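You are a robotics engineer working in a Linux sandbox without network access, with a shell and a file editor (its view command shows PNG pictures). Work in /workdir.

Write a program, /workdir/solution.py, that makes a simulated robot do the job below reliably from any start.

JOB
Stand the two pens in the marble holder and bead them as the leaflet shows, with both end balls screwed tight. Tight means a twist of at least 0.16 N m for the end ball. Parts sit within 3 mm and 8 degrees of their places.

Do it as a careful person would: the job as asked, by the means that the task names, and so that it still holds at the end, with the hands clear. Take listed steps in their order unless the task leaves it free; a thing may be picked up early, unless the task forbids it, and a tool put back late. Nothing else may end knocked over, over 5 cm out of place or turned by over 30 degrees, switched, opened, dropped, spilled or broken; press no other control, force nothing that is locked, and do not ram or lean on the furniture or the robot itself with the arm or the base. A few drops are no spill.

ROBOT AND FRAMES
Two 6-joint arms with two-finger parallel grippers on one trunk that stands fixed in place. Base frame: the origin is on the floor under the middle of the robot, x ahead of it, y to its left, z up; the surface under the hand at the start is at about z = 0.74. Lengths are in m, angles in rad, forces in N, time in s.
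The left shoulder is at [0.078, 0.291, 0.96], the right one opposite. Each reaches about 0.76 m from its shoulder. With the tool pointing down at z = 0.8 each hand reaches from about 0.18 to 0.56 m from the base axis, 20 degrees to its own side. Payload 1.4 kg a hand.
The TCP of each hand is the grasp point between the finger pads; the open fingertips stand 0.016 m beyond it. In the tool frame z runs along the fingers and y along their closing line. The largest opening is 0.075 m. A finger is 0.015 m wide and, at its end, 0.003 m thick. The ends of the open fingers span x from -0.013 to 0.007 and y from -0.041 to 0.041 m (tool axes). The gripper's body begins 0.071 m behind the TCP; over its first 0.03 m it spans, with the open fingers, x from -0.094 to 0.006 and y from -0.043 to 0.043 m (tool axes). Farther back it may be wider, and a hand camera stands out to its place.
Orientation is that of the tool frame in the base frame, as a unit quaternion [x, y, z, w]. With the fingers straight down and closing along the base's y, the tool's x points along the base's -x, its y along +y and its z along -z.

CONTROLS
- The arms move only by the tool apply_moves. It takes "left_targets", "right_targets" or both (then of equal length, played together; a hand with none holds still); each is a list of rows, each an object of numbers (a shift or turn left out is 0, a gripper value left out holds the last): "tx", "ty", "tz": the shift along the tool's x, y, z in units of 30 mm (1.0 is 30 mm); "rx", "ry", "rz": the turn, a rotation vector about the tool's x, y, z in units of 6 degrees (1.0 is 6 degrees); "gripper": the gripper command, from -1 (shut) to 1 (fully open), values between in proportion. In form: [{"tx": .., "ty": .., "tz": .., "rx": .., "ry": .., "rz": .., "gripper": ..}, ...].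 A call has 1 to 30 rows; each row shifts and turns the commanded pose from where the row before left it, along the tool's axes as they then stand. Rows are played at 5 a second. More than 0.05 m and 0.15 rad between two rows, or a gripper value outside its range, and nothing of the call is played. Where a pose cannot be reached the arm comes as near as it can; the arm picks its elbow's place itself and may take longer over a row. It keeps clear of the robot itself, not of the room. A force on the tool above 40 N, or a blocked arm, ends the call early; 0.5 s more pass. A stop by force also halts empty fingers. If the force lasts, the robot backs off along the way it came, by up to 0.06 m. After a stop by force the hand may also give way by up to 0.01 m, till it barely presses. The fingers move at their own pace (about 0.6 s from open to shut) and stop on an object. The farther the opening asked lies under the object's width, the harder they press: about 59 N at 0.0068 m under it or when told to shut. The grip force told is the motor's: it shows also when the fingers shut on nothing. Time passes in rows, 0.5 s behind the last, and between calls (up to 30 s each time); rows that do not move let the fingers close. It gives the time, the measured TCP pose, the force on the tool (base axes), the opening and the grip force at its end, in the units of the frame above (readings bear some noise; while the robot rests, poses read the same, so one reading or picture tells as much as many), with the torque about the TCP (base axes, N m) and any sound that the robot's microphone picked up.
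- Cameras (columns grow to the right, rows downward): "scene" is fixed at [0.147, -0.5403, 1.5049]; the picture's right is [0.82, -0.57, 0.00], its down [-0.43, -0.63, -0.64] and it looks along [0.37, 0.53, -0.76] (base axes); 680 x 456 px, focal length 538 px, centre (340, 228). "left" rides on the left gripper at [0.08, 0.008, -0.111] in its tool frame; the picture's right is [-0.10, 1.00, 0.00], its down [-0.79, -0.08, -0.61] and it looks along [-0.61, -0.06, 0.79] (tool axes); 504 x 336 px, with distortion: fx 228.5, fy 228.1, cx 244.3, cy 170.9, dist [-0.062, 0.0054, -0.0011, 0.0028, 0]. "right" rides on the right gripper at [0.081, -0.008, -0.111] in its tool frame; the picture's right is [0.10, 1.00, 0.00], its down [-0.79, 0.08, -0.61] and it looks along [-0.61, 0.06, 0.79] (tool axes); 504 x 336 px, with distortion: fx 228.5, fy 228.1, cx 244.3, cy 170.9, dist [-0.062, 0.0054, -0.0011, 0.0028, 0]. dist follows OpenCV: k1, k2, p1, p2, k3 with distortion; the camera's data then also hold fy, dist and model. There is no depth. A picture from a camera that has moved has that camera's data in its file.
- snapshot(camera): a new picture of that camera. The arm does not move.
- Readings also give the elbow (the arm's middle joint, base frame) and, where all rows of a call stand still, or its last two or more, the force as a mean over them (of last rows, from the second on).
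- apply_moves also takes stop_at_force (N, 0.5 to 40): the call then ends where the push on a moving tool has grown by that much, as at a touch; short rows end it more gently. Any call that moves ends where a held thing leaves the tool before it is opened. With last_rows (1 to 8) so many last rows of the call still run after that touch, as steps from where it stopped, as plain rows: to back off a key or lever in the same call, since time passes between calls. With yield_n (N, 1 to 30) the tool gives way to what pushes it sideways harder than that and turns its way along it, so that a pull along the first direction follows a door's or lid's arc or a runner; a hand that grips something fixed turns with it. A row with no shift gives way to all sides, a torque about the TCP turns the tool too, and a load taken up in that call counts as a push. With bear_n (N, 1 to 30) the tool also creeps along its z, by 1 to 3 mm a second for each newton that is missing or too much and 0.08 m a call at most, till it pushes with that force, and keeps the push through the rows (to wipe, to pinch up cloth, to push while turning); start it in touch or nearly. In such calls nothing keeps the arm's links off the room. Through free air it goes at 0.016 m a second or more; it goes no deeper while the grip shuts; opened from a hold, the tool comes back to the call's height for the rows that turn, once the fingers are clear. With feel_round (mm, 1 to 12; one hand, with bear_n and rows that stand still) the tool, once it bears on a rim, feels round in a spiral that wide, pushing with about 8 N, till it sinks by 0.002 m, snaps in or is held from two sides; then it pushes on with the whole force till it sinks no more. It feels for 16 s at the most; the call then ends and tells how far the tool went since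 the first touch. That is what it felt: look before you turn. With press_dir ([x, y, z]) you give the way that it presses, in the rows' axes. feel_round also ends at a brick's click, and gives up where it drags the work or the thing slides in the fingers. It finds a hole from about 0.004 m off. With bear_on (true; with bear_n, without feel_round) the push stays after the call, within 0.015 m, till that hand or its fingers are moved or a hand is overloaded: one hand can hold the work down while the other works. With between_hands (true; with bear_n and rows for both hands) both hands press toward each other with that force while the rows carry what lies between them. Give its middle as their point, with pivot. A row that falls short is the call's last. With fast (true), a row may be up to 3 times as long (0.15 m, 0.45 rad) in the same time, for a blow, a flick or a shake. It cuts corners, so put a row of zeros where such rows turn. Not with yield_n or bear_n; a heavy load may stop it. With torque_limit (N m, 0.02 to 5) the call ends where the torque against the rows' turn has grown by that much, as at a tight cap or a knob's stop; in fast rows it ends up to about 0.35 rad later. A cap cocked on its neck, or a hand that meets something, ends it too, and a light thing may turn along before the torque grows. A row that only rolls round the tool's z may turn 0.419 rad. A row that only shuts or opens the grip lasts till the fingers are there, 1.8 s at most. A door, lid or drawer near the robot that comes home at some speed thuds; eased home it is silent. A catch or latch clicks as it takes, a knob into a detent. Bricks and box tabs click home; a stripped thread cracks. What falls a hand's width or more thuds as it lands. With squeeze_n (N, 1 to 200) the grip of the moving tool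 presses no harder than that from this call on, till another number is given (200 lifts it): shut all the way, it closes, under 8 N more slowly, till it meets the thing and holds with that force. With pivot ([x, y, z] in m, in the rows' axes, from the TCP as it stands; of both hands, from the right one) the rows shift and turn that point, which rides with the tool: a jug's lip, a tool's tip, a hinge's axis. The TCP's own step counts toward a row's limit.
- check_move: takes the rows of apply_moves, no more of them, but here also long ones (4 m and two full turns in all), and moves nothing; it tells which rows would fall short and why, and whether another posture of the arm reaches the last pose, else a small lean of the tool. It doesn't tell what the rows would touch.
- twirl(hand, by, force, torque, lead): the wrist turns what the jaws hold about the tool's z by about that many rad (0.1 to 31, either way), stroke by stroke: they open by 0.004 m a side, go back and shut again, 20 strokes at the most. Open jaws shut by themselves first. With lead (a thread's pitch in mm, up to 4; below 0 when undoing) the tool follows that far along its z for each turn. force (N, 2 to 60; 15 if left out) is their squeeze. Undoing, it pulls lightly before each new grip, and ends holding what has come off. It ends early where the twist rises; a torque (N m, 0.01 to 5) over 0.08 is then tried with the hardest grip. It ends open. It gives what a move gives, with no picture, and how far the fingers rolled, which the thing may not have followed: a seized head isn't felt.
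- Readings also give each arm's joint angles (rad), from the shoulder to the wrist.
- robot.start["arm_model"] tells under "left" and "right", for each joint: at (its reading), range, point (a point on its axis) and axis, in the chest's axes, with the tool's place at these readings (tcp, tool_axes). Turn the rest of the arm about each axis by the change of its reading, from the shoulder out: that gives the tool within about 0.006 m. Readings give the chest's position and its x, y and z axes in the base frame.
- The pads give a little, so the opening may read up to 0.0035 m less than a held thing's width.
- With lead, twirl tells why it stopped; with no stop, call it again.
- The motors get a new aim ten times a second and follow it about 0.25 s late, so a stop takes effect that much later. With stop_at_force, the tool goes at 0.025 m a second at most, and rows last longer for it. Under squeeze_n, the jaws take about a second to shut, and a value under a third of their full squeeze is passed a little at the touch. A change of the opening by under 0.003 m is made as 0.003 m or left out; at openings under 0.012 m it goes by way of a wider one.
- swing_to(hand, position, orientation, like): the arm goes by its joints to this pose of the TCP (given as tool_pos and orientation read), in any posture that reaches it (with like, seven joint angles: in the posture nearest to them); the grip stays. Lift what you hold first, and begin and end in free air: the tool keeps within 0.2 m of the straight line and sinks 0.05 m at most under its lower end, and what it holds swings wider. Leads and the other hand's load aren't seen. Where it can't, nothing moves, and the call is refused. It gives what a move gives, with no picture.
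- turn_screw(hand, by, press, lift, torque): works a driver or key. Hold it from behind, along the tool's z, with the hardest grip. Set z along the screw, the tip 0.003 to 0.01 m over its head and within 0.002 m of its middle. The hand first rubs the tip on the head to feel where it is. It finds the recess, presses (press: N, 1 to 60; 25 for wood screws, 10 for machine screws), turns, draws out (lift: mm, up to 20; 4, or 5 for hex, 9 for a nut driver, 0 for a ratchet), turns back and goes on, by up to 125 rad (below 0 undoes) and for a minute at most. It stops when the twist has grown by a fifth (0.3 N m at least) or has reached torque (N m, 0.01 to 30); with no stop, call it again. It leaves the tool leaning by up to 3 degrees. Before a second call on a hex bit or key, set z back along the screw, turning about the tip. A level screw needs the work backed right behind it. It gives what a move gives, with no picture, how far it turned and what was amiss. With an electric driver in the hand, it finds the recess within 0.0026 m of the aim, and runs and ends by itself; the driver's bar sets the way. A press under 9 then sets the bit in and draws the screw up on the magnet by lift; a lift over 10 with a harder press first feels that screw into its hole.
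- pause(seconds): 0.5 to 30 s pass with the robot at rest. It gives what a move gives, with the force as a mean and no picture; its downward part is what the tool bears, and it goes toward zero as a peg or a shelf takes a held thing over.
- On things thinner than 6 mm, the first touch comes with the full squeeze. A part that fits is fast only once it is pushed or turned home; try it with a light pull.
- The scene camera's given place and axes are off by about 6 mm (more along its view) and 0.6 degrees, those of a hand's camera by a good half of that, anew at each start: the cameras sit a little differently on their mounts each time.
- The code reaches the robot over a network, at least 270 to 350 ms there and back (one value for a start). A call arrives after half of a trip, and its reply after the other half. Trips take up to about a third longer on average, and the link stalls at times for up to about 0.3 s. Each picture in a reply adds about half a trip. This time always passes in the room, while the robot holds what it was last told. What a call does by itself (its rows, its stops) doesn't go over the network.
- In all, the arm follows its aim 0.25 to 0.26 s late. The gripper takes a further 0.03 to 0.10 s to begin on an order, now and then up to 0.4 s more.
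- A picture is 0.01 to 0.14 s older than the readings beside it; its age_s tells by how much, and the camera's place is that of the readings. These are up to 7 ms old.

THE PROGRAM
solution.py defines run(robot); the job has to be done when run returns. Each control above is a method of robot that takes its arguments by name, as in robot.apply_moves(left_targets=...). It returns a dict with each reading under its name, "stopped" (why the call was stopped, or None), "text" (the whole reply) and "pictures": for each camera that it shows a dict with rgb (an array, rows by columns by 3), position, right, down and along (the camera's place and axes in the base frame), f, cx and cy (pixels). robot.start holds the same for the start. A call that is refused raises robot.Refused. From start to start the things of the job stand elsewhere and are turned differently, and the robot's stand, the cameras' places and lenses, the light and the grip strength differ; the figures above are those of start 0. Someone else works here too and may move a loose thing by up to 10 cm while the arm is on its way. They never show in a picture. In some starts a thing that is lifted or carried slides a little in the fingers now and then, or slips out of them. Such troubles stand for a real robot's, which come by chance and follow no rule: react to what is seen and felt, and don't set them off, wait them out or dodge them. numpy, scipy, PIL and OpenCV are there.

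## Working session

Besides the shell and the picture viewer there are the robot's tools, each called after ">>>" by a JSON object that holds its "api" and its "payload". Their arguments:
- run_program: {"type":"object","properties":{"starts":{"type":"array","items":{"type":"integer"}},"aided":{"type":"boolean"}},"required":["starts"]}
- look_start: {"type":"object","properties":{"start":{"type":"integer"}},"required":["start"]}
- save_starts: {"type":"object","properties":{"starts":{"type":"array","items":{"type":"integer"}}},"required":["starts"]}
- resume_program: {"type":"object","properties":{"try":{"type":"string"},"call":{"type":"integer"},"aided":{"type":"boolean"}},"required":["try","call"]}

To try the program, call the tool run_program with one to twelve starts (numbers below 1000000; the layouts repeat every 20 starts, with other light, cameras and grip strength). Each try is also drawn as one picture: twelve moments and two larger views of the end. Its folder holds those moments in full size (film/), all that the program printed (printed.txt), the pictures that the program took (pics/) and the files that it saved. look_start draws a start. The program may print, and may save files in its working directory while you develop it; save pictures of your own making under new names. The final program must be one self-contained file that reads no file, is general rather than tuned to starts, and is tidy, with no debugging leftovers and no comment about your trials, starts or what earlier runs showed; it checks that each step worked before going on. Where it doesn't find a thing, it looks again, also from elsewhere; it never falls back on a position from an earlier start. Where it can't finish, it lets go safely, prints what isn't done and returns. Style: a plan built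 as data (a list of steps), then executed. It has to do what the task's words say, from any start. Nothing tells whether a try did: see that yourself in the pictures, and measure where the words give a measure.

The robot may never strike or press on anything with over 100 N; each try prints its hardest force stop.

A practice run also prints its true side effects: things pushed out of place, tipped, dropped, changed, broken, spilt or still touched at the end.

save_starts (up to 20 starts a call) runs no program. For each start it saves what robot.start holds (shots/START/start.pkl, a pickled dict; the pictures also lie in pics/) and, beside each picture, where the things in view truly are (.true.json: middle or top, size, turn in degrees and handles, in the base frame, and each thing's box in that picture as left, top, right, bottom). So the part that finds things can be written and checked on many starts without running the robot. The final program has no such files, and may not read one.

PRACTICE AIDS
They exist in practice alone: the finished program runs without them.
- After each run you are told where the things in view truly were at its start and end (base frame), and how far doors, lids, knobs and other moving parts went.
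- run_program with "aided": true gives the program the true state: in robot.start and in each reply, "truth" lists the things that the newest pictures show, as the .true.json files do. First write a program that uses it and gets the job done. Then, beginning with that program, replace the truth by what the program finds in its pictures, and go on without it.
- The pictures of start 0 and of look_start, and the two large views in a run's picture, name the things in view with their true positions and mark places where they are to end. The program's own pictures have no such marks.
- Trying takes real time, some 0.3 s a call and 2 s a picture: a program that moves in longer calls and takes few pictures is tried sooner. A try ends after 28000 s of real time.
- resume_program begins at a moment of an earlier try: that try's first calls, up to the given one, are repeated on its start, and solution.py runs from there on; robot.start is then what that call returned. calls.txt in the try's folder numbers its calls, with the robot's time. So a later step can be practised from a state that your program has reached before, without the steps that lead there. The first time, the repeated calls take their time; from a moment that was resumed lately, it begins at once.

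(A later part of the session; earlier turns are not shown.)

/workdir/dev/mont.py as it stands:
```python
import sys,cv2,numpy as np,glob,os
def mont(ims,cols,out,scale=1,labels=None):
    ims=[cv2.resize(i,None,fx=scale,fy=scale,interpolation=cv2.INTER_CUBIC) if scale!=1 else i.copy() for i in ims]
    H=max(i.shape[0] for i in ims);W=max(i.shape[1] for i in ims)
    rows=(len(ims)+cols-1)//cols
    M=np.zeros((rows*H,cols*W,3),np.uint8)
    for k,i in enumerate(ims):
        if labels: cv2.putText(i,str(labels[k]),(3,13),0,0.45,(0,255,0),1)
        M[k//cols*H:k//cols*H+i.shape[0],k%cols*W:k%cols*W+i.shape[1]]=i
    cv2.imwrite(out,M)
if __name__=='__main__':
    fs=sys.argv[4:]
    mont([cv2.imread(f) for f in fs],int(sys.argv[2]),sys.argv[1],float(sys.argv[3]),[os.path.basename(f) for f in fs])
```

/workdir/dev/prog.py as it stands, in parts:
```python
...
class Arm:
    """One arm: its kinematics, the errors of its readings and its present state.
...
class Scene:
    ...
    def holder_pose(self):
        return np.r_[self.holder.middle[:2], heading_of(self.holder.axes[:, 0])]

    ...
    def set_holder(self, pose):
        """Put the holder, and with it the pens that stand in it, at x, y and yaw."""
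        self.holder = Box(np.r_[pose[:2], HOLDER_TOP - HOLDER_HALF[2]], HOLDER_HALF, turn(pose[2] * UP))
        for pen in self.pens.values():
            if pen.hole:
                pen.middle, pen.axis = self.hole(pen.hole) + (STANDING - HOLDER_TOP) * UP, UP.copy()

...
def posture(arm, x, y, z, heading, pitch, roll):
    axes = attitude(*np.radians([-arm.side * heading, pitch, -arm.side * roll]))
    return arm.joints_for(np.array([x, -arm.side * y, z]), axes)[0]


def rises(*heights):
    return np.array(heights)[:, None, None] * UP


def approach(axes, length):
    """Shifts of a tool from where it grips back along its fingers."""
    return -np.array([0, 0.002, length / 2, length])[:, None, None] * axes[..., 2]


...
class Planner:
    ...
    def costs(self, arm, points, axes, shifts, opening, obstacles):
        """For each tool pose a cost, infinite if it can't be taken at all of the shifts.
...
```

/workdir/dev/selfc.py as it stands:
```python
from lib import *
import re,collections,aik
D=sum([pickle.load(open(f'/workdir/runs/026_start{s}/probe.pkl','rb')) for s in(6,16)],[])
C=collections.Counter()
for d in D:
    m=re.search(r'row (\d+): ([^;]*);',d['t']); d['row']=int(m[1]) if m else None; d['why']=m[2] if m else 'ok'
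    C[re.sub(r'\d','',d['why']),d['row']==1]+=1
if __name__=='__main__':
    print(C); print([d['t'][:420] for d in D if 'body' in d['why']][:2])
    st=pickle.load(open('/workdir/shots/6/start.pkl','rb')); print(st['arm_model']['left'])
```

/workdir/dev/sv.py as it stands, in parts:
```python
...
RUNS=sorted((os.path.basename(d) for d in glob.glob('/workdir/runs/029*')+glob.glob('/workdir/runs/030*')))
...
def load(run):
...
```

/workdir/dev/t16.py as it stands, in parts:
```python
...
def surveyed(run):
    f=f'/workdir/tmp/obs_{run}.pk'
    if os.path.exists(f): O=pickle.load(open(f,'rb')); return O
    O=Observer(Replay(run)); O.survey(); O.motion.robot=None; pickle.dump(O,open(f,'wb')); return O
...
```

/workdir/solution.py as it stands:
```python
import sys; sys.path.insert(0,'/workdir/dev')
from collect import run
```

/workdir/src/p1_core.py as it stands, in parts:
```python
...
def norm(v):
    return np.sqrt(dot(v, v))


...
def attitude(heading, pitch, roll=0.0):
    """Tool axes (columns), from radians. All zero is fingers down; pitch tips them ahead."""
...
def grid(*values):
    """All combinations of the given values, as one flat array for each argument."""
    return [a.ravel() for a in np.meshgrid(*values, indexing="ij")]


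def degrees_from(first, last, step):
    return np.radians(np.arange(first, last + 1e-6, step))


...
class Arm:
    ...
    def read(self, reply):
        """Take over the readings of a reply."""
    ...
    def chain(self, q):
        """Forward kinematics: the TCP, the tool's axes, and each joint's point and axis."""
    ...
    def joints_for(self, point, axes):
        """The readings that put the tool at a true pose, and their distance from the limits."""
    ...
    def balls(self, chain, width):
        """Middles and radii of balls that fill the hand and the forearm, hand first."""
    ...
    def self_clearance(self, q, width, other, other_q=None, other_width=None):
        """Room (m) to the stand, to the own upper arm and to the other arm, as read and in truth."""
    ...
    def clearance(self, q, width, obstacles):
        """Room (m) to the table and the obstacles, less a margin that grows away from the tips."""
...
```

```bash
cd /workdir; cat src/p2b_maps.py; for f in build devlog replay t16 t23 collect sv t20; do echo "# --- $f"; cat dev/$f.py; done; ls tmp | head -50; ls runs | tail -30
```

```text
# ----------------------------------------------------------------------------------------------
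# Maps of the table
# ----------------------------------------------------------------------------------------------

WORK_AREA = np.array([[0.10, -0.56], [0.80, 0.44]])
CELL = 0.002


def area_grid(height, area=WORK_AREA, spacing=CELL):
    """Points (rows along x, columns along y) that cover an area at one height."""
    x, y = np.meshgrid(*(np.arange(low, high, spacing) for low, high in area.T), indexing="ij")
    return np.stack([x, y, np.full_like(x, height)], -1)


def table_tone(views):
    """The tone that the table has in one camera's pictures."""
    points = area_grid(TABLE, np.array([[0.22, -0.36], [0.48, 0.28]]), 0.01)
    return np.median(np.vstack([pick_pixels(view.tones(1.5), view.project(points))[view.shows(points)]
                                for view in views]), 0)


def tone_map(views, points, screens=()):
    """The median tone that the pictures show at the points; that of the table where none does."""
    layers = np.full((len(views),) + points.shape, np.nan, np.float32)
    for layer, view in zip(layers, views):
        seen = view.shows(points, screens) & (unit(view.eye - points)[..., 2] > 0.3)
        tones = pick_pixels(view.tones(0.8), view.project(points[seen]))
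        wood = tones[norm(tones[:, :2]) < 0.07, 2]
        layer[seen] = tones - [0, 0, np.median(wood) if len(wood) > 500 else 0]
    middle = np.isfinite(layers).sum(0) // 2
    layers.sort(0)
    return np.nan_to_num(np.take_along_axis(layers, middle[None], 0)[0])


def likeness(tones, tone, spread):
    return np.exp(-0.5 * norm((tones - np.float32(tone)) / np.float32(spread))**2)


def matches(evidence, points, template, yaws, count=1):
    """The best places, with yaw and score, for a template of weighted rectangles (x, y, half x, half y)."""
    reach = max(np.hypot(abs(x) + half_x, abs(y) + half_y) for _, x, y, half_x, half_y in template)
    steps = np.arange(-int(reach / CELL) - 1, int(reach / CELL) + 2) * CELL
    offsets = np.stack(np.meshgrid(steps, steps, [0], indexing="ij"), -1)[:, :, 0]
    scores, best_yaws = np.full(evidence.shape, -9, np.float32), np.zeros(evidence.shape)
    for yaw in yaws:
        local, kernel = (offsets @ turn(yaw * UP))[..., :2], 0
        for weight, *middle, half_x, half_y in template:
            cover = np.clip(([half_x, half_y] - np.abs(local - middle)) / CELL + 0.5, 0, 1).prod(-1)
            kernel = kernel + weight * cover / cover.sum()
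        response = cv2.filter2D(np.float32(evidence), -1, np.float32(kernel), borderType=cv2.BORDER_CONSTANT)
        best_yaws[response > scores] = yaw
        scores = np.maximum(scores, response)
    found = scores == cv2.dilate(scores, np.ones((21, 21), np.uint8))
    order = np.argsort(-scores[found])[:count]
    return list(zip(points[found][order], best_yaws[found][order], scores[found][order]))


def patches(mask, points, least):
    """The points of each connected patch of a mask that is larger than an area."""
    _, labels, sizes, _ = cv2.connectedComponentsWithStats(np.uint8(mask))
    return [np.float32(points[labels == label, :2])
            for label in 1 + np.flatnonzero(sizes[1:, cv2.CC_STAT_AREA] * CELL**2 > least)]


def smoothed(mask, operation, span):
    return cv2.morphologyEx(np.uint8(mask), operation, np.ones((span, span), np.uint8))


def frame_template(half_x, half_y, rim):
    """A template for a rectangle that differs from a rim round it."""
    return ([(1.0, 0, 0, half_x, half_y)]
            + [(-0.25, side * (half_x + rim), 0, rim, half_y) for side in (1, -1)]
            + [(-0.25, 0, side * (half_y + rim), half_x, rim) for side in (1, -1)])


def blob_map(view, points, screens=()):
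    """For a grid of points: which are in sight, how much a ball of a bead's size there stands out
    from all round it, and its tone, with the lightness counted from that of its surroundings."""
    seen = (view.shows(points, screens) & (unit(view.eye - points)[..., 2] > 0.42)
            & (norm(view.eye - points) < 0.6))
    strength, tone = np.zeros(seen.shape, np.float32), np.zeros(points.shape, np.float32)
    if not seen.any():
        return seen, strength, tone
    local = ((points[seen] - view.eye) @ view.axes).astype(np.float32)
    side = unit(np.cross(local, np.float32([0, 1, 0])))
    middle, tones = view.pixels(local), view.tones(0.9)
    right, below = (view.pixels(local + 0.001 * way) - middle for way in (side, unit(np.cross(local, side))))

    def ring(image, millimetres, count):
        return np.array([pick_pixels(image, middle + millimetres * (float(x) * right + float(y) * below))
                         for x, y, _ in circle(count)])

    inside, around = ring(tones, 5, 6), ring(tones, 13, 12)
    mean = inside.mean(0)
    strength[seen] = np.sort(norm(around - mean), 0)[:4].mean(0) - norm(inside - mean).mean(0)
    mean[:, 2] -= np.median(around[..., 2], 0)
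    tone[seen] = mean
    seen[seen.copy()] = ring(view.clear_area, 10, 8).min(0) > 0
    return seen, strength * seen, tone


def peaks(image, least, span):
    """Where an image, smoothed, is above a level and the highest within a span of cells."""
    image = cv2.GaussianBlur(np.float32(image), (0, 0), 0.8)
    return (image == cv2.dilate(image, np.ones((span, span), np.uint8))) & (image > least)


def find_blobs(view):
    """The rays, tones and strengths of the clear blobs in one picture."""
    points = area_grid(0.752)
    _, strength, tone = blob_map(view, points)
    found = peaks(strength, 0.11, 11)
    return view.ray_to(points[found]), tone[found], strength[found]


def shared_blobs(views, points, screens):
    """The places, tones and strengths of the blobs on which the pictures agree."""
    count, total, tones = 0, 0, 0
    for view in views:
        seen, strength, tone = blob_map(view, points, screens)
        weight = seen * np.minimum(1, 0.33 / norm(view.eye - points))**2
        count, total = count + weight, total + weight * strength
        tones = tones + (weight * (np.maximum(strength, 0) + 1e-4))[..., None] * np.dstack([tone, seen])
    strength = total / (count + 0.5)
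    found = peaks(strength, 0.02, 11)
    return points[found], tones[found, :3] / (tones[found, 3:] + 1e-9), strength[found]
# --- build
import glob
def source(): return ''.join(open(f).read() for f in sorted(glob.glob('/workdir/src/p*.py')))
def module():
    import sys,importlib
    s=source(); p='/workdir/dev/prog.py'
    try: same=open(p).read()==s
    except OSError: same=False
    if not same: open(p,'w').write(s)
    return importlib.import_module('prog')
# --- devlog
import pickle,os
class Logged:
    "records every call for offline replay"
    def __init__(s,robot):
        s._r=robot; s.start=robot.start; s.Refused=robot.Refused; s._f=open('log.pk','wb'); s.n=0; s.last=robot.start; s._put(('start',{},robot.start))
    def _put(s,x): pickle.dump(x,s._f); s._f.flush()
    def __getattr__(s,name):
        def f(**k):
            s.n+=1
            try: r=getattr(s._r,name)(**k)
            except s._r.Refused as e: s._put((name,k,str(e))); raise
            s._put((name,k,r))
            if 'truth' in r: s.truth=r['truth']
            return r
        return f
def records(run):
    with open(f'/workdir/runs/{run}/log.pk','rb') as f:
        while True:
            try: yield pickle.load(f)
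            except (EOFError,pickle.UnpicklingError): return
# --- replay
"a robot that replays a log; raises End when the calls part from it"
from devlog import records
class End(BaseException): pass
class Replay:
    class Refused(Exception): pass
    def __init__(s,run,strict=True):
        s.it=records(run); s.start=next(s.it)[2]; s.n=0; s.truth=s.start.get('truth'); s.strict=strict; s.last=s.start
    def __getattr__(s,name):
        def f(**k):
            try: n,kk,r=next(s.it)
            except StopIteration: raise End('log ended')
            s.n+=1
            if n!=name or sorted(k)!=sorted(kk) or (name=='snapshot' and k!=kk): raise End(f'call {s.n}: {name} {list(k)} against {n} {list(kk)}')
            if isinstance(r,str): raise s.Refused(r)
            if 'truth' in r: s.truth=r['truth']
            return r
        return f
# --- t16
from sv import *
from replay import *
def surveyed(run):
    f=f'/workdir/tmp/obs_{run}.pk'
    if os.path.exists(f): O=pickle.load(open(f,'rb')); return O
    O=Observer(Replay(run)); O.survey(); O.motion.robot=None; pickle.dump(O,open(f,'wb')); return O
if __name__=='__main__':
  for run in RUNS[int(sys.argv[1])::2]:
    O=surveyed(run); S=O.scene; P=O.planner; t0=time.time(); out=[]
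    left=1 if S.holder.axes[1,0]>0 else -1
    for n,h in(('gold',left),('purple',-left)):
        pen=S.pens.pop(n); g=P.pen_grasp(pen,h); out.append('%s %.1f'%(g.arm.name[0],g.cost) if g else 'NONE'); pen.hole=h; S.pens[n]=pen; S.set_holder(S.holder_pose())
    for n,names in(('gold',['pink round','white disc','green melon','white disc','pink round']),('purple',['teal round','yellow hexagon','brown barrel','orange hexagon']),('gold',['end ball']),('purple',['end ball'])):
        pen=S.pens[n]
        for name in names:
            b=[b for b in S.beads if b.name==name]
            if not b: out.append('?'+name); continue
            b=b[0]; th=[P.threading_pitches(a,pen,name) for a in O.arms]; g=P.bead_grasp(b,th)
            out.append('%s%d %.1f'%(g.arm.name[0],np.degrees(np.arccos(-g.axes[2,2])*np.sign(-g.axes[2,0]))+.5,g.cost) if g else 'NONE'+str(b.middle[:2])); S.beads.remove(b); pen.beads.append(name)
    print(run[-2:],'|'.join(out),'t%.1f'%(time.time()-t0))
# --- t23
from t16 import *
for run in RUNS[int(sys.argv[1])::2]:
    O=surveyed(run); S=O.scene; P=O.planner; t0=time.time(); out=[]
    left=1 if S.holder.axes[1,0]>0 else -1
    for nm,h in(('gold',left),('purple',-left)): S.pens[nm].hole=h; S.pens[nm].beads=['pink round']*4+['end ball']; S.set_holder(S.holder_pose())
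    for pen in S.pens.values():
        s=P.screwing(pen); out.append('%s p%d %d..%d hold %d c%.1f'%(s.turner.name[0],*np.degrees([s.pitch,s.headings[0],s.headings[-1],heading_of(s.hold.axes[:,2])]),s.cost) if s else 'NONE')
    for pen in S.pens.values(): pen.beads=pen.beads[:2]
    for b in S.beads:
        if b.name in('black disc','red hexagon','blue round'): continue
        th=P.threading_pitches(S.pens['purple' if b.name.split()[0] in 'teal yellow brown orange' else 'gold'],b.name)
        if not P.bead_grasp(b,b.middle,th):
            t=P.transfer(b,th); d=None if t else P.drag(b)
            out.append(b.name+(' T%s%.1f'%(t[0].arm.name[0],t[0].cost) if t else ' drag %s'%(d[1][:2]*1e3).round() if d else ' STUCK'))
    print(run[-2:],len(S.beads),' | '.join(out),'t%.1f'%(time.time()-t0))
# --- collect
import sys; sys.path[:0]=['/workdir/dev']
from prog import *
from devlog import Logged
def run(robot):
    O=Observer(Logged(robot)); O.survey(); S=O.scene
    todo=[(b.middle,b) for b in S.beads if b.name not in('black disc','red hexagon','blue round')]+[(p.at(-.02),None) for p in S.pens.values()]
    for target,b in sorted(todo,key=lambda t:-t[0][1]):
        vs=[]
        for k in range(3 if b else 2):
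            try: vs.append(O.look_at(target,0.18 if b else 0.2,[1.15,.8,.8][k],vs))
            except Trouble as t: print(t)
        for v in vs: v.forget()
# --- sv
import sys; sys.path[:0]=['/workdir/dev']
import build; build.module()
from prog import *
from devlog import records
from mont import mont
import glob,os,pickle,time
np.set_printoptions(precision=2,suppress=True,linewidth=170)
RUNS=sorted((os.path.basename(d) for d in glob.glob('/workdir/runs/029*')+glob.glob('/workdir/runs/030*')))
NAMES=['holder','gold','pink','white','melon','white','pink','purple','teal','yellow','barrel','orange','ball','ball']
def load(run):
    V=[]; T={}
    for n,k,r in records(run):
        if n=='start': A={c:Arm(c,r) for c in('left','right')}
        if n=='apply_moves':
            for a in A.values(): a.read(r)
        if n=='snapshot': a=A[k['camera']]; p=r['pictures'][a.name]; a.note_mount(p); V.append(View(a,A['left' if a.name=='right' else 'right'],p)); V[-1].pic=p
        for t in r.get('truth',[]): T[(t['name'],*np.round(t['centre'],2))]=t
    for v in V: v.place()
    return list(A.values()),V,list(T.values())
def boot(run,frompic=False):
    A,V,T=load(run); C=Calibration(A); C.views=V
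    if frompic:
        for v in V:
            p=v.pic; L=np.stack([p[k] for k in('right','down','along')],-1); m,Lm=v.arm.mount_read; ax=Rotation.from_matrix(L@Lm.T).as_matrix(); v.q=v.arm.solve(p['position']-ax@m,ax)[0]
    for a in A:
        vs=[v for v in V if v.arm is a]; a.error[LENS_SHIFT]=a.expected_error[LENS_SHIFT]=fit_mount(vs); [v.place() for v in vs]; a.table_tone=table_tone(vs)
    e=C.bootstrap(V)
    return A,V,T,C,e
def beads(T): return [t for t in T if t['name'].endswith(('bead','ball')) and t['centre'][1]>-.42]
def align(P,X):
    "planar rigid map of estimates P onto truth X"
    R=np.eye(2); t=np.zeros(2)
    for th in(.04,.02,.008,.005):
        Q=P[:,:2]@R.T+t; D=norm(Q[:,None]-X[:,:2]); j=D.argmin(0); ok=D.min(0)<th
        if ok.sum()<3: break
        a=P[j[ok],:2]; b=X[ok,:2]; H=(a-a.mean(0)).T@(b-b.mean(0)); an=np.arctan2(H[0,1]-H[1,0],H[0,0]+H[1,1]); R=turn([0,0,an])[:2,:2]; t=b.mean(0)-R@a.mean(0)
    R3=turn([0,0,np.arctan2(R[1,0],R[0,0])]); return R3,np.r_[t,0]
def label(run,T):
    "kind names for truth things, by the order in the start's truth list"
    import json
    lay=int(run.split('start')[1])%20; best=[]
    for n,k,r in records(run):
        tr=r.get('truth',[])
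        if len(tr)>=14 and [t['name'].split()[0] for t in tr[:14]]=='marble beadable round disc melon disc round beadable round hexagon barrel hexagon end end'.split(): best=tr[:14]; break
    for t in T:
        t['kind']=t['name']
        if t['name']=='spare bead': t['kind']='black' if t['size'][2]<.012 else 'red' if t['size'][0]>.019 else 'blue'
        for nm,b in zip(NAMES,best):
            if norm(np.array(t['centre'])-b['centre'])<.004: t['kind']=nm
    return bool(best)
def cboot(run):
    "boot, cached"
    f=f'/workdir/tmp/boot_{run}.pk'
    if not os.path.exists(f):
        A,V,T,C,e=boot(run); P=np.array([m.place for m in C.marks]); X=np.array([b['centre'] for b in beads(T)]); R,t=align(P,X)
        pickle.dump(([(a.error,a.expected_error,a.table_tone) for a in A],R,t),open(f,'wb'))
    E,R,t=pickle.load(open(f,'rb')); A,V,T=load(run); label(run,T); C=Calibration(A); C.views=V
    for a,e in zip(A,E): a.error,a.expected_error,a.table_tone=e
    for v in V: v.place()
    for x in T: x['p']=R.T@(np.array(x['centre'])-t); x['y']=np.radians(x['yaw'])-np.arctan2(R[1,0],R[0,0])
    return A,V,T,C
def show(tones):
    im=np.stack([tones[...,2]*2+tones[...,1]*.7,tones[...,2]*2,tones[...,2]*2+tones[...,0]*.7],-1)
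    return np.uint8(np.clip(128+im*200,0,255))[::-1,::-1].copy()
# --- t20
from sv import *
from replay import *
import prog
R31=sorted(os.path.basename(d) for d in glob.glob('/workdir/runs/031*'))
def collected(run):
    f=f'/workdir/tmp/col_{run}.pk'
    if os.path.exists(f): return pickle.load(open(f,'rb'))
    View.forget=lambda s:[s.__dict__.pop(n,None) for n in("open_area","clear_area","sharp")]
    rb=Replay(run); O=Observer(rb); O.survey(); S=O.scene; out=[]; T={}
    for n,k,r in records(run):
        for t in r.get('truth',[]): T[(t['name'],*np.round(t['centre'],2))]=t
    T=list(T.values())
    todo=[(b.middle,b) for b in S.beads if b.name not in('black disc','red hexagon','blue round')]+[(p.at(-.02),None) for p in S.pens.values()]
    for target,b in sorted(todo,key=lambda t:-t[0][1]):
        vs=[]
        for k in range(3 if b else 2):
            try: vs.append(O.look_at(target,0.18 if b else 0.2,[1.15,.8,.8][k],vs))
            except Trouble as t: print(t)
        for v in vs: v.forget()
        out.append((b,vs,min(T,key=lambda t:norm(target-t['centre'])),target))
    O.motion.robot=None; pickle.dump((O,out,T),open(f,'wb')); return O,out,T
def crop(v,p,mm=16,size=128):
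    u=v.project(p); k=size/(2*mm*1e-3/norm(v.eye-p)*228)
    up=v.project(p+.005*UP)-u; a=np.arctan2(up[0],-up[1]); M=cv2.getRotationMatrix2D(tuple(map(float,u)),np.degrees(a),k); M[:,2]+=size/2-u
    return cv2.warpAffine(v.rgb[...,::-1].copy(),M,(size,size),flags=cv2.INTER_CUBIC)
if __name__=='__main__':
    for run in R31[int(sys.argv[1])::2]: O,out,T=collected(run); print(run,len(out),O.calibration.adjust(),[(b.name,(norm(b.middle-t['centre'])*1e3).round()) for b,vs,t,_ in out if b and norm(b.middle-t['centre'])>.012])
a.png
a.txt
b.png
b.txt
boot_029_start40.pk
boot_029_start41.pk
boot_029_start42.pk
boot_029_start43.pk
boot_029_start44.pk
boot_029_start45.pk
boot_029_start46.pk
boot_029_start47.pk
boot_029_start48.pk
boot_029_start49.pk
boot_030_start50.pk
boot_030_start51.pk
boot_030_start52.pk
boot_030_start53.pk
boot_030_start54.pk
boot_030_start55.pk
boot_030_start56.pk
boot_030_start57.pk
boot_030_start58.pk
boot_030_start59.pk
c.png
cand.pkl
col_031_start60.pk
col_031_start61.pk
col_031_start62.pk
col_031_start65.pk
col_031_start71.pk
col_031_start77.pk
col_031_start78.pk
col_031_start79.pk
flat40.png
flat41.png
flat42.png
flat43.png
flat44.png
flat45.png
flat46.png
flat47.png
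flat48.png
flat49.png
flat50.png
flat51.png
flat52.png
flat53.png
flat54.png
flat55.png
028_start22
028_start23
029_start40
029_start41
029_start42
029_start43
029_start44
029_start45
029_start46
029_start47
029_start48
029_start49
030_start50
030_start51
030_start52
030_start53
030_start54
030_start55
030_start56
030_start57
030_start58
030_start59
031_start60
031_start61
031_start62
031_start65
031_start71
031_start77
031_start78
031_start79
```

View /workdir/start0/pics/000_scene.png

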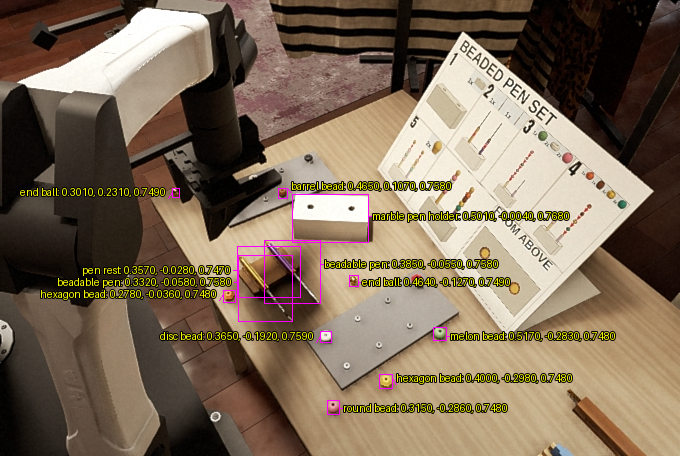

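```bash
cd /workdir/dev; cat > t24.py <<'E'
from t16 import *
run=RUNS[int(sys.argv[1])]
O=surveyed(run); S=O.scene; P=O.planner
left=1 if S.holder.axes[1,0]>0 else -1
for nm,h in(('gold',left),('purple',-left)): S.pens[nm].hole=h; S.pens[nm].beads=['pink round']*4+['end ball']; S.set_holder(S.holder_pose())
print(S.holder_pose())
for pen in S.pens.values():
    obstacles=S.obstacles(pen)
    headings, pitches = degrees_from(-180, 175, 5), degrees_from(0, 60, 10)
    turning = attitude(*grid(headings, pitches))
    H,PP=grid(HEADINGS, np.radians([65, 68, 71])); holding = attitude(H,PP)
    ball, barrel = pen.at(BALL_LOOSE) - turning @ BALL_SPOT, pen.at(BARREL_GRIP) - holding @ BARREL_SPOT
    for arm in O.arms:
        other=O.motion.other(arm)
        holds = P.costs(other, barrel, holding, approach(holding, 0.045), BARREL_OPENING, obstacles)
        turns = P.costs(arm, ball, turning, rises(-0.004, -0.002, 0.03), BALL_OPENING, obstacles)
        q,sl=other.joints_for(barrel,holding); ok=sl>.06
        print(pen.name,'turner',arm.name,'holds',np.isfinite(holds).sum(),'reach',ok.sum(),'turns',np.isfinite(turns).sum(),(turns<.9).sum())
        if ok.any():
            print('  H',np.degrees(H[ok][::3])); print('  clr',other.clearance(q[ok],BARREL_OPENING,obstacles)[::3]*1e3); print('  tab',other.clearance(q[ok],BARREL_OPENING,[])[::3]*1e3); print('  self',other.self_clearance(q[ok],BARREL_OPENING,arm,posture(arm,*PARKED))[::3]*1e3)
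E
python3 t24.py 15
```

```text
[ 0.39  0.1  -0.27]
gold turner left holds 25 reach 48 turns 283 283
  H [-20. -10.   0.  10.  20.  30.  40.  50.  60.  70.  80.  90. 100. 110. 120. 130.]
  clr [  5.96   5.96   5.96   5.96   5.96   5.96   5.96   5.96   5.96   5.96   5.96   5.96   5.96   1.79  -8.76 -18.45]
  tab [26.08 26.08 26.08 26.08 26.08 26.08 26.08 26.08 26.08 26.08 26.08 26.08 26.08 26.08 26.08 26.08]
  self [ 34.4   27.98  25.81  28.47  36.1   48.48  65.17  72.13  82.43  97.32 116.57 140.06 168.03 180.71 187.07 172.65]
gold turner right holds 10 reach 43 turns 125 125
  H [-110. -100.  -90.  -80.  -70.  -60.  -50.  -30.  -20.  -10.    0.   10.   20.   30.   40.]
  clr [  4.5  -15.34 -14.45  -7.8   -0.12 -11.32  -8.9    5.96   2.99  -4.59  -4.71  -5.06  -5.12  -2.97   6.1 ]
  tab [26.08  9.88  9.88  9.88  9.88  9.88  9.88 26.08 17.94  9.88  9.88  9.88  9.88  9.88  9.88]
  self [170.5  176.34 163.81 122.12  83.8   56.77  38.63  49.17  36.53  27.49  31.37  33.19  38.61  47.76  60.88]
purple turner left holds 18 reach 45 turns 240 240
  H [-20. -10.   0.  10.  20.  30.  40.  50.  60.  70.  80.  90. 100. 110. 120.]
  clr [-28.26 -27.28 -26.25 -26.34 -17.76  -7.93   2.63   5.96   5.96   5.96   5.96   5.96  -2.07   5.96   5.96]
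  tab [26.08 26.08 26.08 26.08 26.08 26.08 26.08 26.08 26.08 26.08 26.08 26.08 26.08 26.08 26.08]
  self [104.21  97.45  95.29  97.69  94.5   96.23 102.6  113.45 128.62 147.91 171.23 191.7  210.59 209.11 178.87]
purple turner right holds 9 reach 47 turns 95 95
  H [-110. -100.  -90.  -80.  -70.  -60.  -50.  -40.  -30.  -20.  -10.    0.   10.   20.   30.   40.]
  clr [  3.19  -9.65  -0.12  -7.09  -1.12  -6.53 -16.52 -28.58 -24.77 -26.77 -25.92 -25.72 -27.66 -15.55  -3.62   6.1 ]
  tab [26.08  9.88  9.88  9.88  9.88  9.88  9.88  9.88  9.88  9.88  9.88  9.88  9.88  9.88  9.88  9.88]
  self [165.12 190.72 207.31 176.66 138.35 109.3   86.99  70.63  59.97  54.73  54.63  59.68  70.61  89.21 109.99 124.47]
```

```bash
cd /workdir/dev; cat > t24.py <<'E'
from t16 import *
run=RUNS[int(sys.argv[1])]
O=surveyed(run); S=O.scene; P=O.planner
left=1 if S.holder.axes[1,0]>0 else -1
for nm,h in(('gold',left),('purple',-left)): S.pens[nm].hole=h; S.pens[nm].beads=['pink round']*4+['end ball']; S.set_holder(S.holder_pose())
print(S.holder_pose())
L,R=O.arms
for pen in S.pens.values():
  for hh in (30,60,90):
    hold=attitude(*np.radians([hh,67])); qh=R.joints_for(pen.at(BARREL_GRIP)-hold@BARREL_SPOT,hold)[0]
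    for p in (0,20,40):
        H=degrees_from(-130,40,10); t=attitude(H,np.radians(p)); q,sl=L.joints_for(pen.at(BALL_LOOSE)-t@BALL_SPOT,t)
        out=[]
        for ch in ('chain','true_chain'):
            a,ra=L.balls(getattr(L,ch)(q),BALL_OPENING); b,rb=R.balls(getattr(R,ch)(qh),.011)
            g=norm(a[:,:,None]-b)-ra[:,None]-rb; out.append((g.min((1,2))*1e3).round().astype(int))
            k=np.unravel_index(g[10].argmin(),g[10].shape)
        print(pen.name,hh,p,out[0],out[1],k)
E
python3 t24.py 15
```

```text
[ 0.39  0.1  -0.27]
gold 30 0 [ 0 -2 -4 -4  0  2  4  4  4  6  8 11 14 18 21 25 25 23] [ 2  2  2  4  5  3  2  2  3  4  5  4  5  7  9 11 13 11] (np.int64(2), np.int64(17))
gold 30 20 [10  7  4  3  3  5  5  6  4  4  5  7  9 12 15 19 17 15] [ 5  4  4  5  5  4  4  4  5  5  4  4  4  5  7 10 13 10] (np.int64(2), np.int64(17))
gold 30 40 [ 17  15  12   9   8   7   8   7   5   3   1  -1   0   3 -13 -25 -18   0] [  6   5   4   5   5   4   3   3   3   5   4   3   3   3   4 -10 -17 -10] (np.int64(2), np.int64(17))
gold 60 0 [  0   1   1  -4  -8 -13 -10  -8  -7  -4  -6  -5  -3   1   4   8  11  15] [4 6 4 2 2 2 4 5 3 2 2 3 4 5 4 5 7 9] (np.int64(4), np.int64(17))
gold 60 20 [ 7  7  6  2 -1 -4 -5 -4 -4 -4 -4 -6 -6 -4 -1  2  6  9] [7 9 7 5 4 4 5 5 4 4 4 5 5 4 4 4 5 7] (np.int64(4), np.int64(17))
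gold 60 40 [ 13  13  12   9   6   2  -1  -3  -3  -2  -3  -6  -8  -8  -7  -6  -3 -13] [ 8 11  8  6  5  4  5  5  4  3  3  3  5  4  3  3  3  4] (np.int64(5), np.int64(35))
gold 90 0 [ -9  -8  -7  -7  -4  -3  -4  -2  -4  -6  -9 -11  -9  -9 -11 -10  -6  -3] [2 2 2 4 6 4 2 2 2 4 5 3 2 2 3 4 5 4] (np.int64(3), np.int64(35))
gold 90 20 [ -7  -4  -2   1   1   1   3   0  -3  -6  -9  -9  -8  -7  -8 -11 -11  -8] [4 4 5 7 9 7 5 4 4 5 5 4 4 4 5 5 4 4] (np.int64(2), np.int64(35))
gold 90 40 [ -4  -1   1   4   5   3   3   2  -1  -4  -7 -10 -11  -9  -9  -7  -9 -10] [ 4  5  6  8 11  8  6  5  4  5  5  4  3  3  3  5  4  3] (np.int64(2), np.int64(35))
purple 30 0 [ 1 -2 -4 -4 -1  2  3  3  4  5  7 10 13 17 20 24 24 22] [ 2  2  2  4  5  3  2  2  3  4  5  4  5  7  9 11 13 11] (np.int64(2), np.int64(17))
purple 30 20 [10  7  4  3  3  5  5  5  4  4  5  6  9 12 15 18 17 15] [ 5  4  4  5  5  4  4  4  5  5  4  4  4  5  7 10 13 10] (np.int64(2), np.int64(17))
purple 30 40 [ 16  14  12   9   8   7   7   7   5   3   1  -1   0   3 -13 -24 -18   0] [  6   5   4   5   5   4   3   3   3   5   4   3   3   3   4 -10 -17 -10] (np.int64(2), np.int64(17))
purple 60 0 [  0   0   2  -3  -8 -12 -11  -8  -7  -4  -5  -5  -3   0   3   7  11  14] [4 6 4 2 2 2 4 5 3 2 2 3 4 5 4 5 7 9] (np.int64(4), np.int64(17))
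purple 60 20 [ 7  7  7  3  0 -3 -5 -4 -4 -4 -4 -6 -6 -4 -1  2  6  9] [7 9 7 5 4 4 5 5 4 4 4 5 5 4 4 4 5 7] (np.int64(4), np.int64(17))
purple 60 40 [ 12  13  11   9   6   2   0  -3  -3  -2  -3  -5  -8  -8  -7  -5  -3 -13] [ 8 11  8  6  5  4  5  5  4  3  3  3  5  4  3  3  3  4] (np.int64(5), np.int64(35))
purple 90 0 [ -8  -7  -6  -6  -4  -1  -3  -1  -4  -6  -8 -10  -9  -8 -10  -9  -6  -3] [2 2 2 4 6 4 2 2 2 4 5 3 2 2 3 4 5 4] (np.int64(3), np.int64(35))
purple 90 20 [ -7  -5  -2   1   1   1   2   0  -3  -6  -9 -10  -8  -8  -8 -10 -10  -8] [4 4 5 7 9 7 5 4 4 5 5 4 4 4 5 5 4 4] (np.int64(2), np.int64(35))
purple 90 40 [ -5  -2   1   4   5   4   4   2  -1  -4  -7 -10 -10 -10  -9  -7  -9 -11] [ 4  5  6  8 11  8  6  5  4  5  5  4  3  3  3  5  4  3] (np.int64(2), np.int64(35))
```

```bash
cd /workdir; ls runs | head -40; ls runs/024*/ runs/024*/film | head -60; cat dev/selfc2.py | head -60
```

```text
002_start0
003_start0
004_start0
004_start14
004_start7
005_start0
006_start0
007_start15
008_start15
009_start15
010_start15
011_start15
012_start15
013_start15
014_start15
015_start15
016_start15
017_start15
018_start15
019_start15
020_start15
021_start15
022_start15
023_start15
024_start15
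025_start14
026_start16
026_start6
027_start6
028_start20
028_start21
028_start22
028_start23
029_start40
029_start41
029_start42
029_start43
029_start44
029_start45
029_start46
runs/024_start15/:
calls.txt
film
film.png
log.pkl
pics
printed.txt
solution.py

runs/024_start15/film:
00_106s.png
01_113s.png
02_121s.png
03_131s.png
04_138s.png
05_145s.png
06_145s.png
07_154s.png
08_163s.png
09_173s.png
10_183s.png
11_192s.png
from selfc import *
from scipy.optimize import least_squares
st=pickle.load(open('/workdir/shots/6/start.pkl','rb')); K={h:Kin(st,h) for h in('left','right')}
def frames(h,q):
    p,R,P,A=K[h].fk(q,True); return p,R,P
other={'left':'right','right':'left'}
S=[]
for d in D:
    h=d['h']
    if d['row']==1 or 'joint' in d['why']: continue
    ts=[((d['row']-1.5)/29,1)] if d['row'] else []
    tm=(d['row']-2)/29 if d['row'] else 1
    ts+=[(tm*f,0) for f in((.3,.7) if d['row'] else (.4,.7,1))]
    for t,bd in ts:
        q,m=aik.ik(h,d['A']+(d['B']-d['A'])*t,d['R'])
        if m<0: continue
        S.append((frames(h,q),frames(other[h],d['qg']),bd*(1 if 'other' in d['why'] else 2)))
kind=np.array([s[2] for s in S])
F=[[np.array([s[i][j] for s in S]) for j in range(3)] for i in range(2)]
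# hand spheres x,y,z,r (mirrored in y)
H0=np.array([[-.002,.01,0.004,.012],[-.015,.015,-.025,.025],[-.04,.015,-.055,.035],[-.075,.015,-.08,.035],[-.02,.015,-.09,.035],[-.044,0,-.12,.04],[-.044,0,-.166,.045],[.083,0,-.122,.025],[.035,0,-.11,.02]])
def spheres(f,v):
    p,R,P=f; H=v[:36].reshape(9,4); H=np.vstack([H,H[:5]*[1,-1,1,1]])
    c=p[:,None]+np.einsum('nij,kj->nki',R,H[:,:3])
    arm=np.stack([P[:,4],P[:,3],P[:,3]*.75+P[:,2]*.25,P[:,3]*.5+P[:,2]*.5,P[:,3]*.25+P[:,2]*.75,P[:,2]],1)
    return np.concatenate([c,arm],1),np.r_[H[:,3],v[36:42]]

v0=np.r_[H0.ravel(),[.045]*6]
def sub(m): return [[x[m] for x in f] for f in F]
def darm(v,G):
    a,r=spheres(G[0],v); b,_=spheres(G[1],v)
    return (np.sqrt(np.maximum((a*a).sum(-1)[:,:,None]+(b*b).sum(-1)[:,None]-2*a@b.transpose(0,2,1),0))-r[:,None]-r).reshape(len(a),-1)
m=(kind==1)|((kind==0)&(darm(v0,F).min(1)<.05)); G=sub(m); k=kind[m]
def res(v):
    d=darm(v,G).min(1); return np.r_[np.where(k==1,d,np.minimum(d,0)),(v-v0)*.7]*1e3
v=least_squares(res,v0,loss='linear',max_nfev=25).x
print(v[:36].reshape(9,4),v[36:]); d=darm(v,F)
print('arm',np.percentile(d.min(1)[kind==1],[0,2,10,50,90,98,100])*1e3,np.bincount(np.r_[d.argmin(1)[kind==1]//20,d.argmin(1)[kind==1]%20]))
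a,r=spheres(F[0],v); P=F[0][2]
def dbody(u):
    X,Zt,rp,ru=u; e=np.stack([a[...,0]-X,a[...,2]-Zt],-1)
    db=np.linalg.norm(np.maximum(e,0),axis=-1)+np.minimum(e.max(-1),0)-r
    dp=np.hypot(np.hypot(a[...,0]-.06,abs(a[...,1])-.3),np.maximum(a[...,2]-.96,0))-r-rp
    w=a[:,:14]-P[:,1,None]; e=(P[:,2]-P[:,1])[:,None]; t=np.clip((w*e).sum(-1)/(e*e).sum(-1),0,1)
    du=np.linalg.norm(w-t[...,None]*e,axis=-1)-r[:14]-ru
    return np.stack([db.min(1),dp.min(1),du.min(1)],1),db
def res(u):
    d=dbody(u)[0].min(1); return np.where(kind==2,d,np.minimum(d,0))*1e3
u=least_squares(res,[.15,.87,.05,.045],loss='soft_l1',f_scale=3).x; d,db=dbody(u)
print(u,np.percentile(d.min(1)[kind==2],[0,2,10,50,90,98,100])*1e3,np.bincount(d.argmin(1)[kind==2]))
for j in range(20):
    m=(kind==2)&(db.argmin(1)==j)&(d.argmin(1)==0)
    if m.any(): print(j,m.sum(),np.percentile(db.min(1)[m],[0,50,100])*1e3)
```

```bash
cd /workdir; cat runs/024_start15/solution.py | tail -60; tail -30 runs/024_start15/printed.txt; python3 dev/mont.py tmp/a.png 2 1 runs/024_start15/film/03_131s.png runs/024_start15/film/08_163s.png
```

```text
import sys; sys.path.insert(0,'/workdir/dev')
from xb import *
Z=np.array([0,0,1.])
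def run(robot):
    b=XBot(robot,15)
    b.call('pause',seconds=0.5)
    def st():
        T=b.last['truth']; return np.array(T[11]['centre'])*1e3,np.array(T[7]['centre'])*1e3,T[7]['tilt'],T[11]['tilt']
    try:
        h='left'; p0,R=b.true(h); print(p0,st())
        for off in (0,0.001,-0.001,0.0015,-0.0015,0.002,-0.002,0.003,-0.003):
            b.go(h,p0+R[:,0]*off,R,fix=0); b.go(h,p0+R[:,0]*off,R,fix=0)
            p,_=b.true(h); b.snap('right'); s0=st()
            r=b.call('apply_moves',left_targets=[{'tz':0.07}]*6); s1=st(); p1,_=b.true(h)
            print(off,'at',(R.T@(p-p0)*1e3).round(1),'->',(R.T@(p1-p0)*1e3).round(1),'F',r['left_wrist_force'],s0,s1)
            b.snap('right')
            b.go(h,p0+R[:,0]*off+Z*0.002,R,fix=0)
    finally: b.save()
[0.3708 0.114  0.9324] (array([374., 112., 920.]), array([374., 112., 827.]), 0, 2)
0 at [0. 0. 0.] -> [-0.1  0.1 11.3] F [1.1, -0.9, 0.6] (array([374., 112., 920.]), array([374., 112., 827.]), 0, 2) (array([374., 112., 909.]), array([374., 112., 827.]), 0, 2)
0.001 at [2.6 0.2 0.2] -> [ 5.8 -0.3  5.5] F [3.5, -2.2, 15.7] (array([372., 114., 919.]), array([374., 112., 827.]), 0, 2) (array([368., 115., 916.]), array([373., 113., 827.]), 2, 2)
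-0.001 at [-0.8 -0.3 -0.4] -> [-1.1 -0.1 10.8] F [1.1, 0.4, 0.8] (array([375., 112., 920.]), array([374., 113., 827.]), 1, 2) (array([375., 112., 909.]), array([374., 112., 827.]), 0, 2)
0.0015 at [ 2.5  0.3 -0. ] -> [ 5.9 -0.7  5.6] F [4.1, -3.0, 12.1] (array([372., 113., 920.]), array([374., 112., 827.]), 0, 2) (array([368., 116., 916.]), array([373., 113., 827.]), 1, 1)
-0.0015 at [-2.   0.1 -1.2] -> [-1.3  0.1 11.1] F [-0.2, -1.1, 1.3] (array([376., 111., 922.]), array([374., 112., 827.]), 0, 1) (array([375., 112., 909.]), array([374., 112., 827.]), 0, 1)
0.002 at [ 1.7 -0.2 -0.8] -> [ 5.4 -1.   5.5] F [2.8, -1.4, 12.6] (array([373., 113., 920.]), array([374., 112., 827.]), 0, 1) (array([369., 115., 916.]), array([373., 113., 827.]), 1, 1)
-0.002 at [-2.4  0.4  1.1] -> [1.1 0.7 5.8] F [4.5, -3.3, 12.8] (array([376., 111., 919.]), array([374., 113., 827.]), 1, 1) (array([373., 113., 916.]), array([372., 113., 827.]), 2, 1)
0.003 at [ 2.5 -0.6  0.3] -> [ 2.3 -0.8 11. ] F [-0.3, -0.3, 0.1] (array([372., 113., 919.]), array([374., 113., 827.]), 1, 1) (array([372., 113., 909.]), array([374., 113., 827.]), 1, 1)
-0.003 at [-2.3  0.7  0.9] -> [-0.8  0.3  6.7] F [3.9, -2.2, 15.2] (array([376., 112., 919.]), array([374., 113., 827.]), 1, 2) (array([375., 113., 915.]), array([372., 113., 827.]), 2, 4)
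```

View /workdir/tmp/a.png

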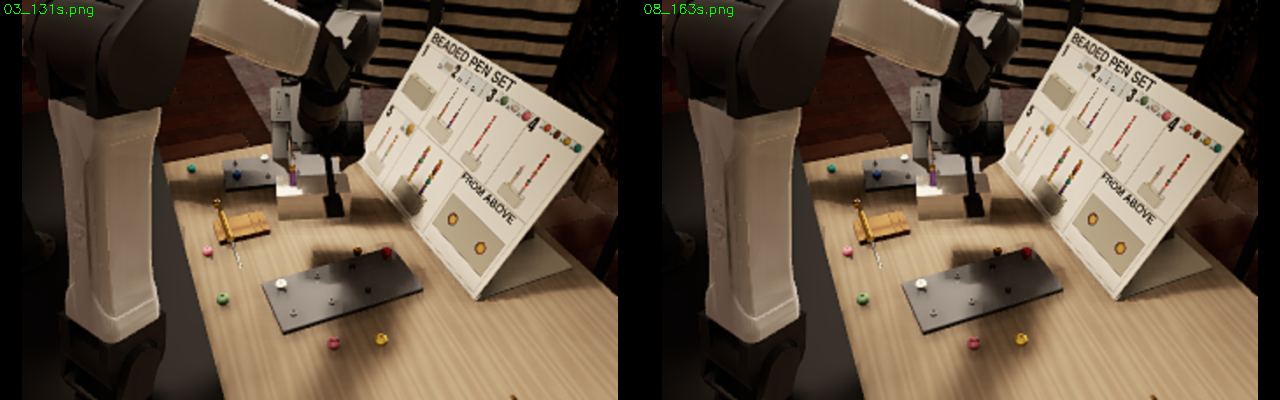

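```bash
cd /workdir/dev; cat > t25.py <<'E'
from sv import *
st=pickle.load(open('/workdir/shots/15/start.pkl','rb'))
for d in sorted(glob.glob('/workdir/runs/0[12]*_start15')):
    try: L=pickle.load(open(d+'/log.pkl','rb'))
    except Exception as e: print(d,'x'); continue
    A=[Arm(n,st) for n in('left','right')]; G=[]
    for rec in L:
        r=[x for x in (rec if isinstance(rec,(tuple,list)) else [rec]) if isinstance(x,dict) and 'left_tool_pos' in x]
        if not r: continue
        r=r[0]
        for a in A: a.read(r)
        a,ra=A[0].balls(A[0].chain(A[0].q),A[0].width); b,rb=A[1].balls(A[1].chain(A[1].q),A[1].width)
        g=norm(a[:,None]-b)-ra[:,None]-rb; G.append((round(g.min()*1e3,1),*map(int,np.unravel_index(g.argmin(),g.shape)),'reach' in r.get('text','') , r.get('stopped')))
    print(d[-12:],len(G),sorted(G,key=lambda g:g[0])[:4])
E
python3 t25.py; grep -l "other arm\|keep" /workdir/runs/*/printed.txt | head
```

```text
/010_start15 18 [(np.float64(0.5), 14, 35, False, None), (np.float64(2.3), 14, 35, False, None), (np.float64(170.8), 14, 33, False, None), (np.float64(208.9), 50, 32, False, None)]
/011_start15 14 [(np.float64(-4.8), 42, 35, False, None), (np.float64(-4.7), 42, 35, False, None), (np.float64(-3.3), 42, 35, False, "stopped in row 3 (left hand): the force on the tool changed by as much as was asked; the commanded pose now lies on the row's line, as far along as the tool got"), (np.float64(-3.0), 42, 35, False, None)]
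/012_start15 34 [(np.float64(-3.4), 42, 35, False, None), (np.float64(-3.4), 42, 35, False, None), (np.float64(1.3), 14, 35, False, None), (np.float64(4.1), 14, 42, False, None)]
/013_start15 22 [(np.float64(-3.0), 42, 35, False, None), (np.float64(-3.0), 42, 35, False, None), (np.float64(104.3), 42, 35, False, None), (np.float64(282.7), 42, 33, False, None)]
/014_start15 11 [(np.float64(59.2), 42, 17, False, None), (np.float64(309.4), 42, 35, False, None), (np.float64(309.5), 42, 35, False, None), (np.float64(309.5), 42, 35, False, None)]
/015_start15 14 [(np.float64(42.1), 44, 35, False, 'the arm has no room for the strokes'), (np.float64(46.1), 44, 35, False, 'the arm has no room for the strokes'), (np.float64(48.6), 44, 35, False, 'the grip shut on nothing'), (np.float64(48.6), 44, 35, False, 'the jaws are shut, and hold nothing')]
/016_start15 9 [(np.float64(63.5), 42, 17, False, None), (np.float64(63.5), 42, 17, False, None), (np.float64(296.8), 44, 32, False, 'the grip shut on nothing'), (np.float64(297.0), 44, 32, False, 'the jaws are shut, and hold nothing')]
/017_start15 51 [(np.float64(286.3), 44, 33, False, None), (np.float64(286.5), 44, 33, False, None), (np.float64(286.8), 44, 33, False, None), (np.float64(286.9), 44, 33, False, None)]
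/018_start15 13 [(np.float64(123.6), 1, 35, False, None), (np.float64(128.1), 1, 35, False, None), (np.float64(141.6), 1, 35, False, None), (np.float64(144.6), 17, 35, False, None)]
/019_start15 65 [(np.float64(-5.1), 8, 17, False, None), (np.float64(-5.0), 8, 17, False, None), (np.float64(-4.9), 8, 17, False, None), (np.float64(-4.9), 8, 17, False, None)]
/020_start15 52 [(np.float64(-6.3), 8, 17, False, None), (np.float64(-5.7), 8, 17, False, None), (np.float64(-5.6), 8, 17, False, None), (np.float64(-5.2), 8, 17, False, None)]
/021_start15 72 [(np.float64(-6.5), 8, 17, False, None), (np.float64(-6.2), 8, 17, False, None), (np.float64(-6.0), 7, 17, False, None), (np.float64(-5.9), 8, 17, False, None)]
/022_start15 55 [(np.float64(-14.2), 11, 17, False, None), (np.float64(-14.1), 11, 17, False, None), (np.float64(-11.9), 8, 17, False, None), (np.float64(-11.7), 11, 17, False, None)]
/023_start15 13 [(np.float64(23.0), 42, 17, False, None), (np.float64(192.6), 42, 33, False, None), (np.float64(194.1), 42, 33, False, None), (np.float64(208.3), 50, 33, False, None)]
/024_start15 38 [(np.float64(21.4), 42, 17, False, None), (np.float64(21.7), 42, 17, False, None), (np.float64(21.7), 42, 17, False, None), (np.float64(21.8), 42, 17, False, None)]
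/workdir/runs/012_start15/printed.txt
/workdir/runs/018_start15/printed.txt
```

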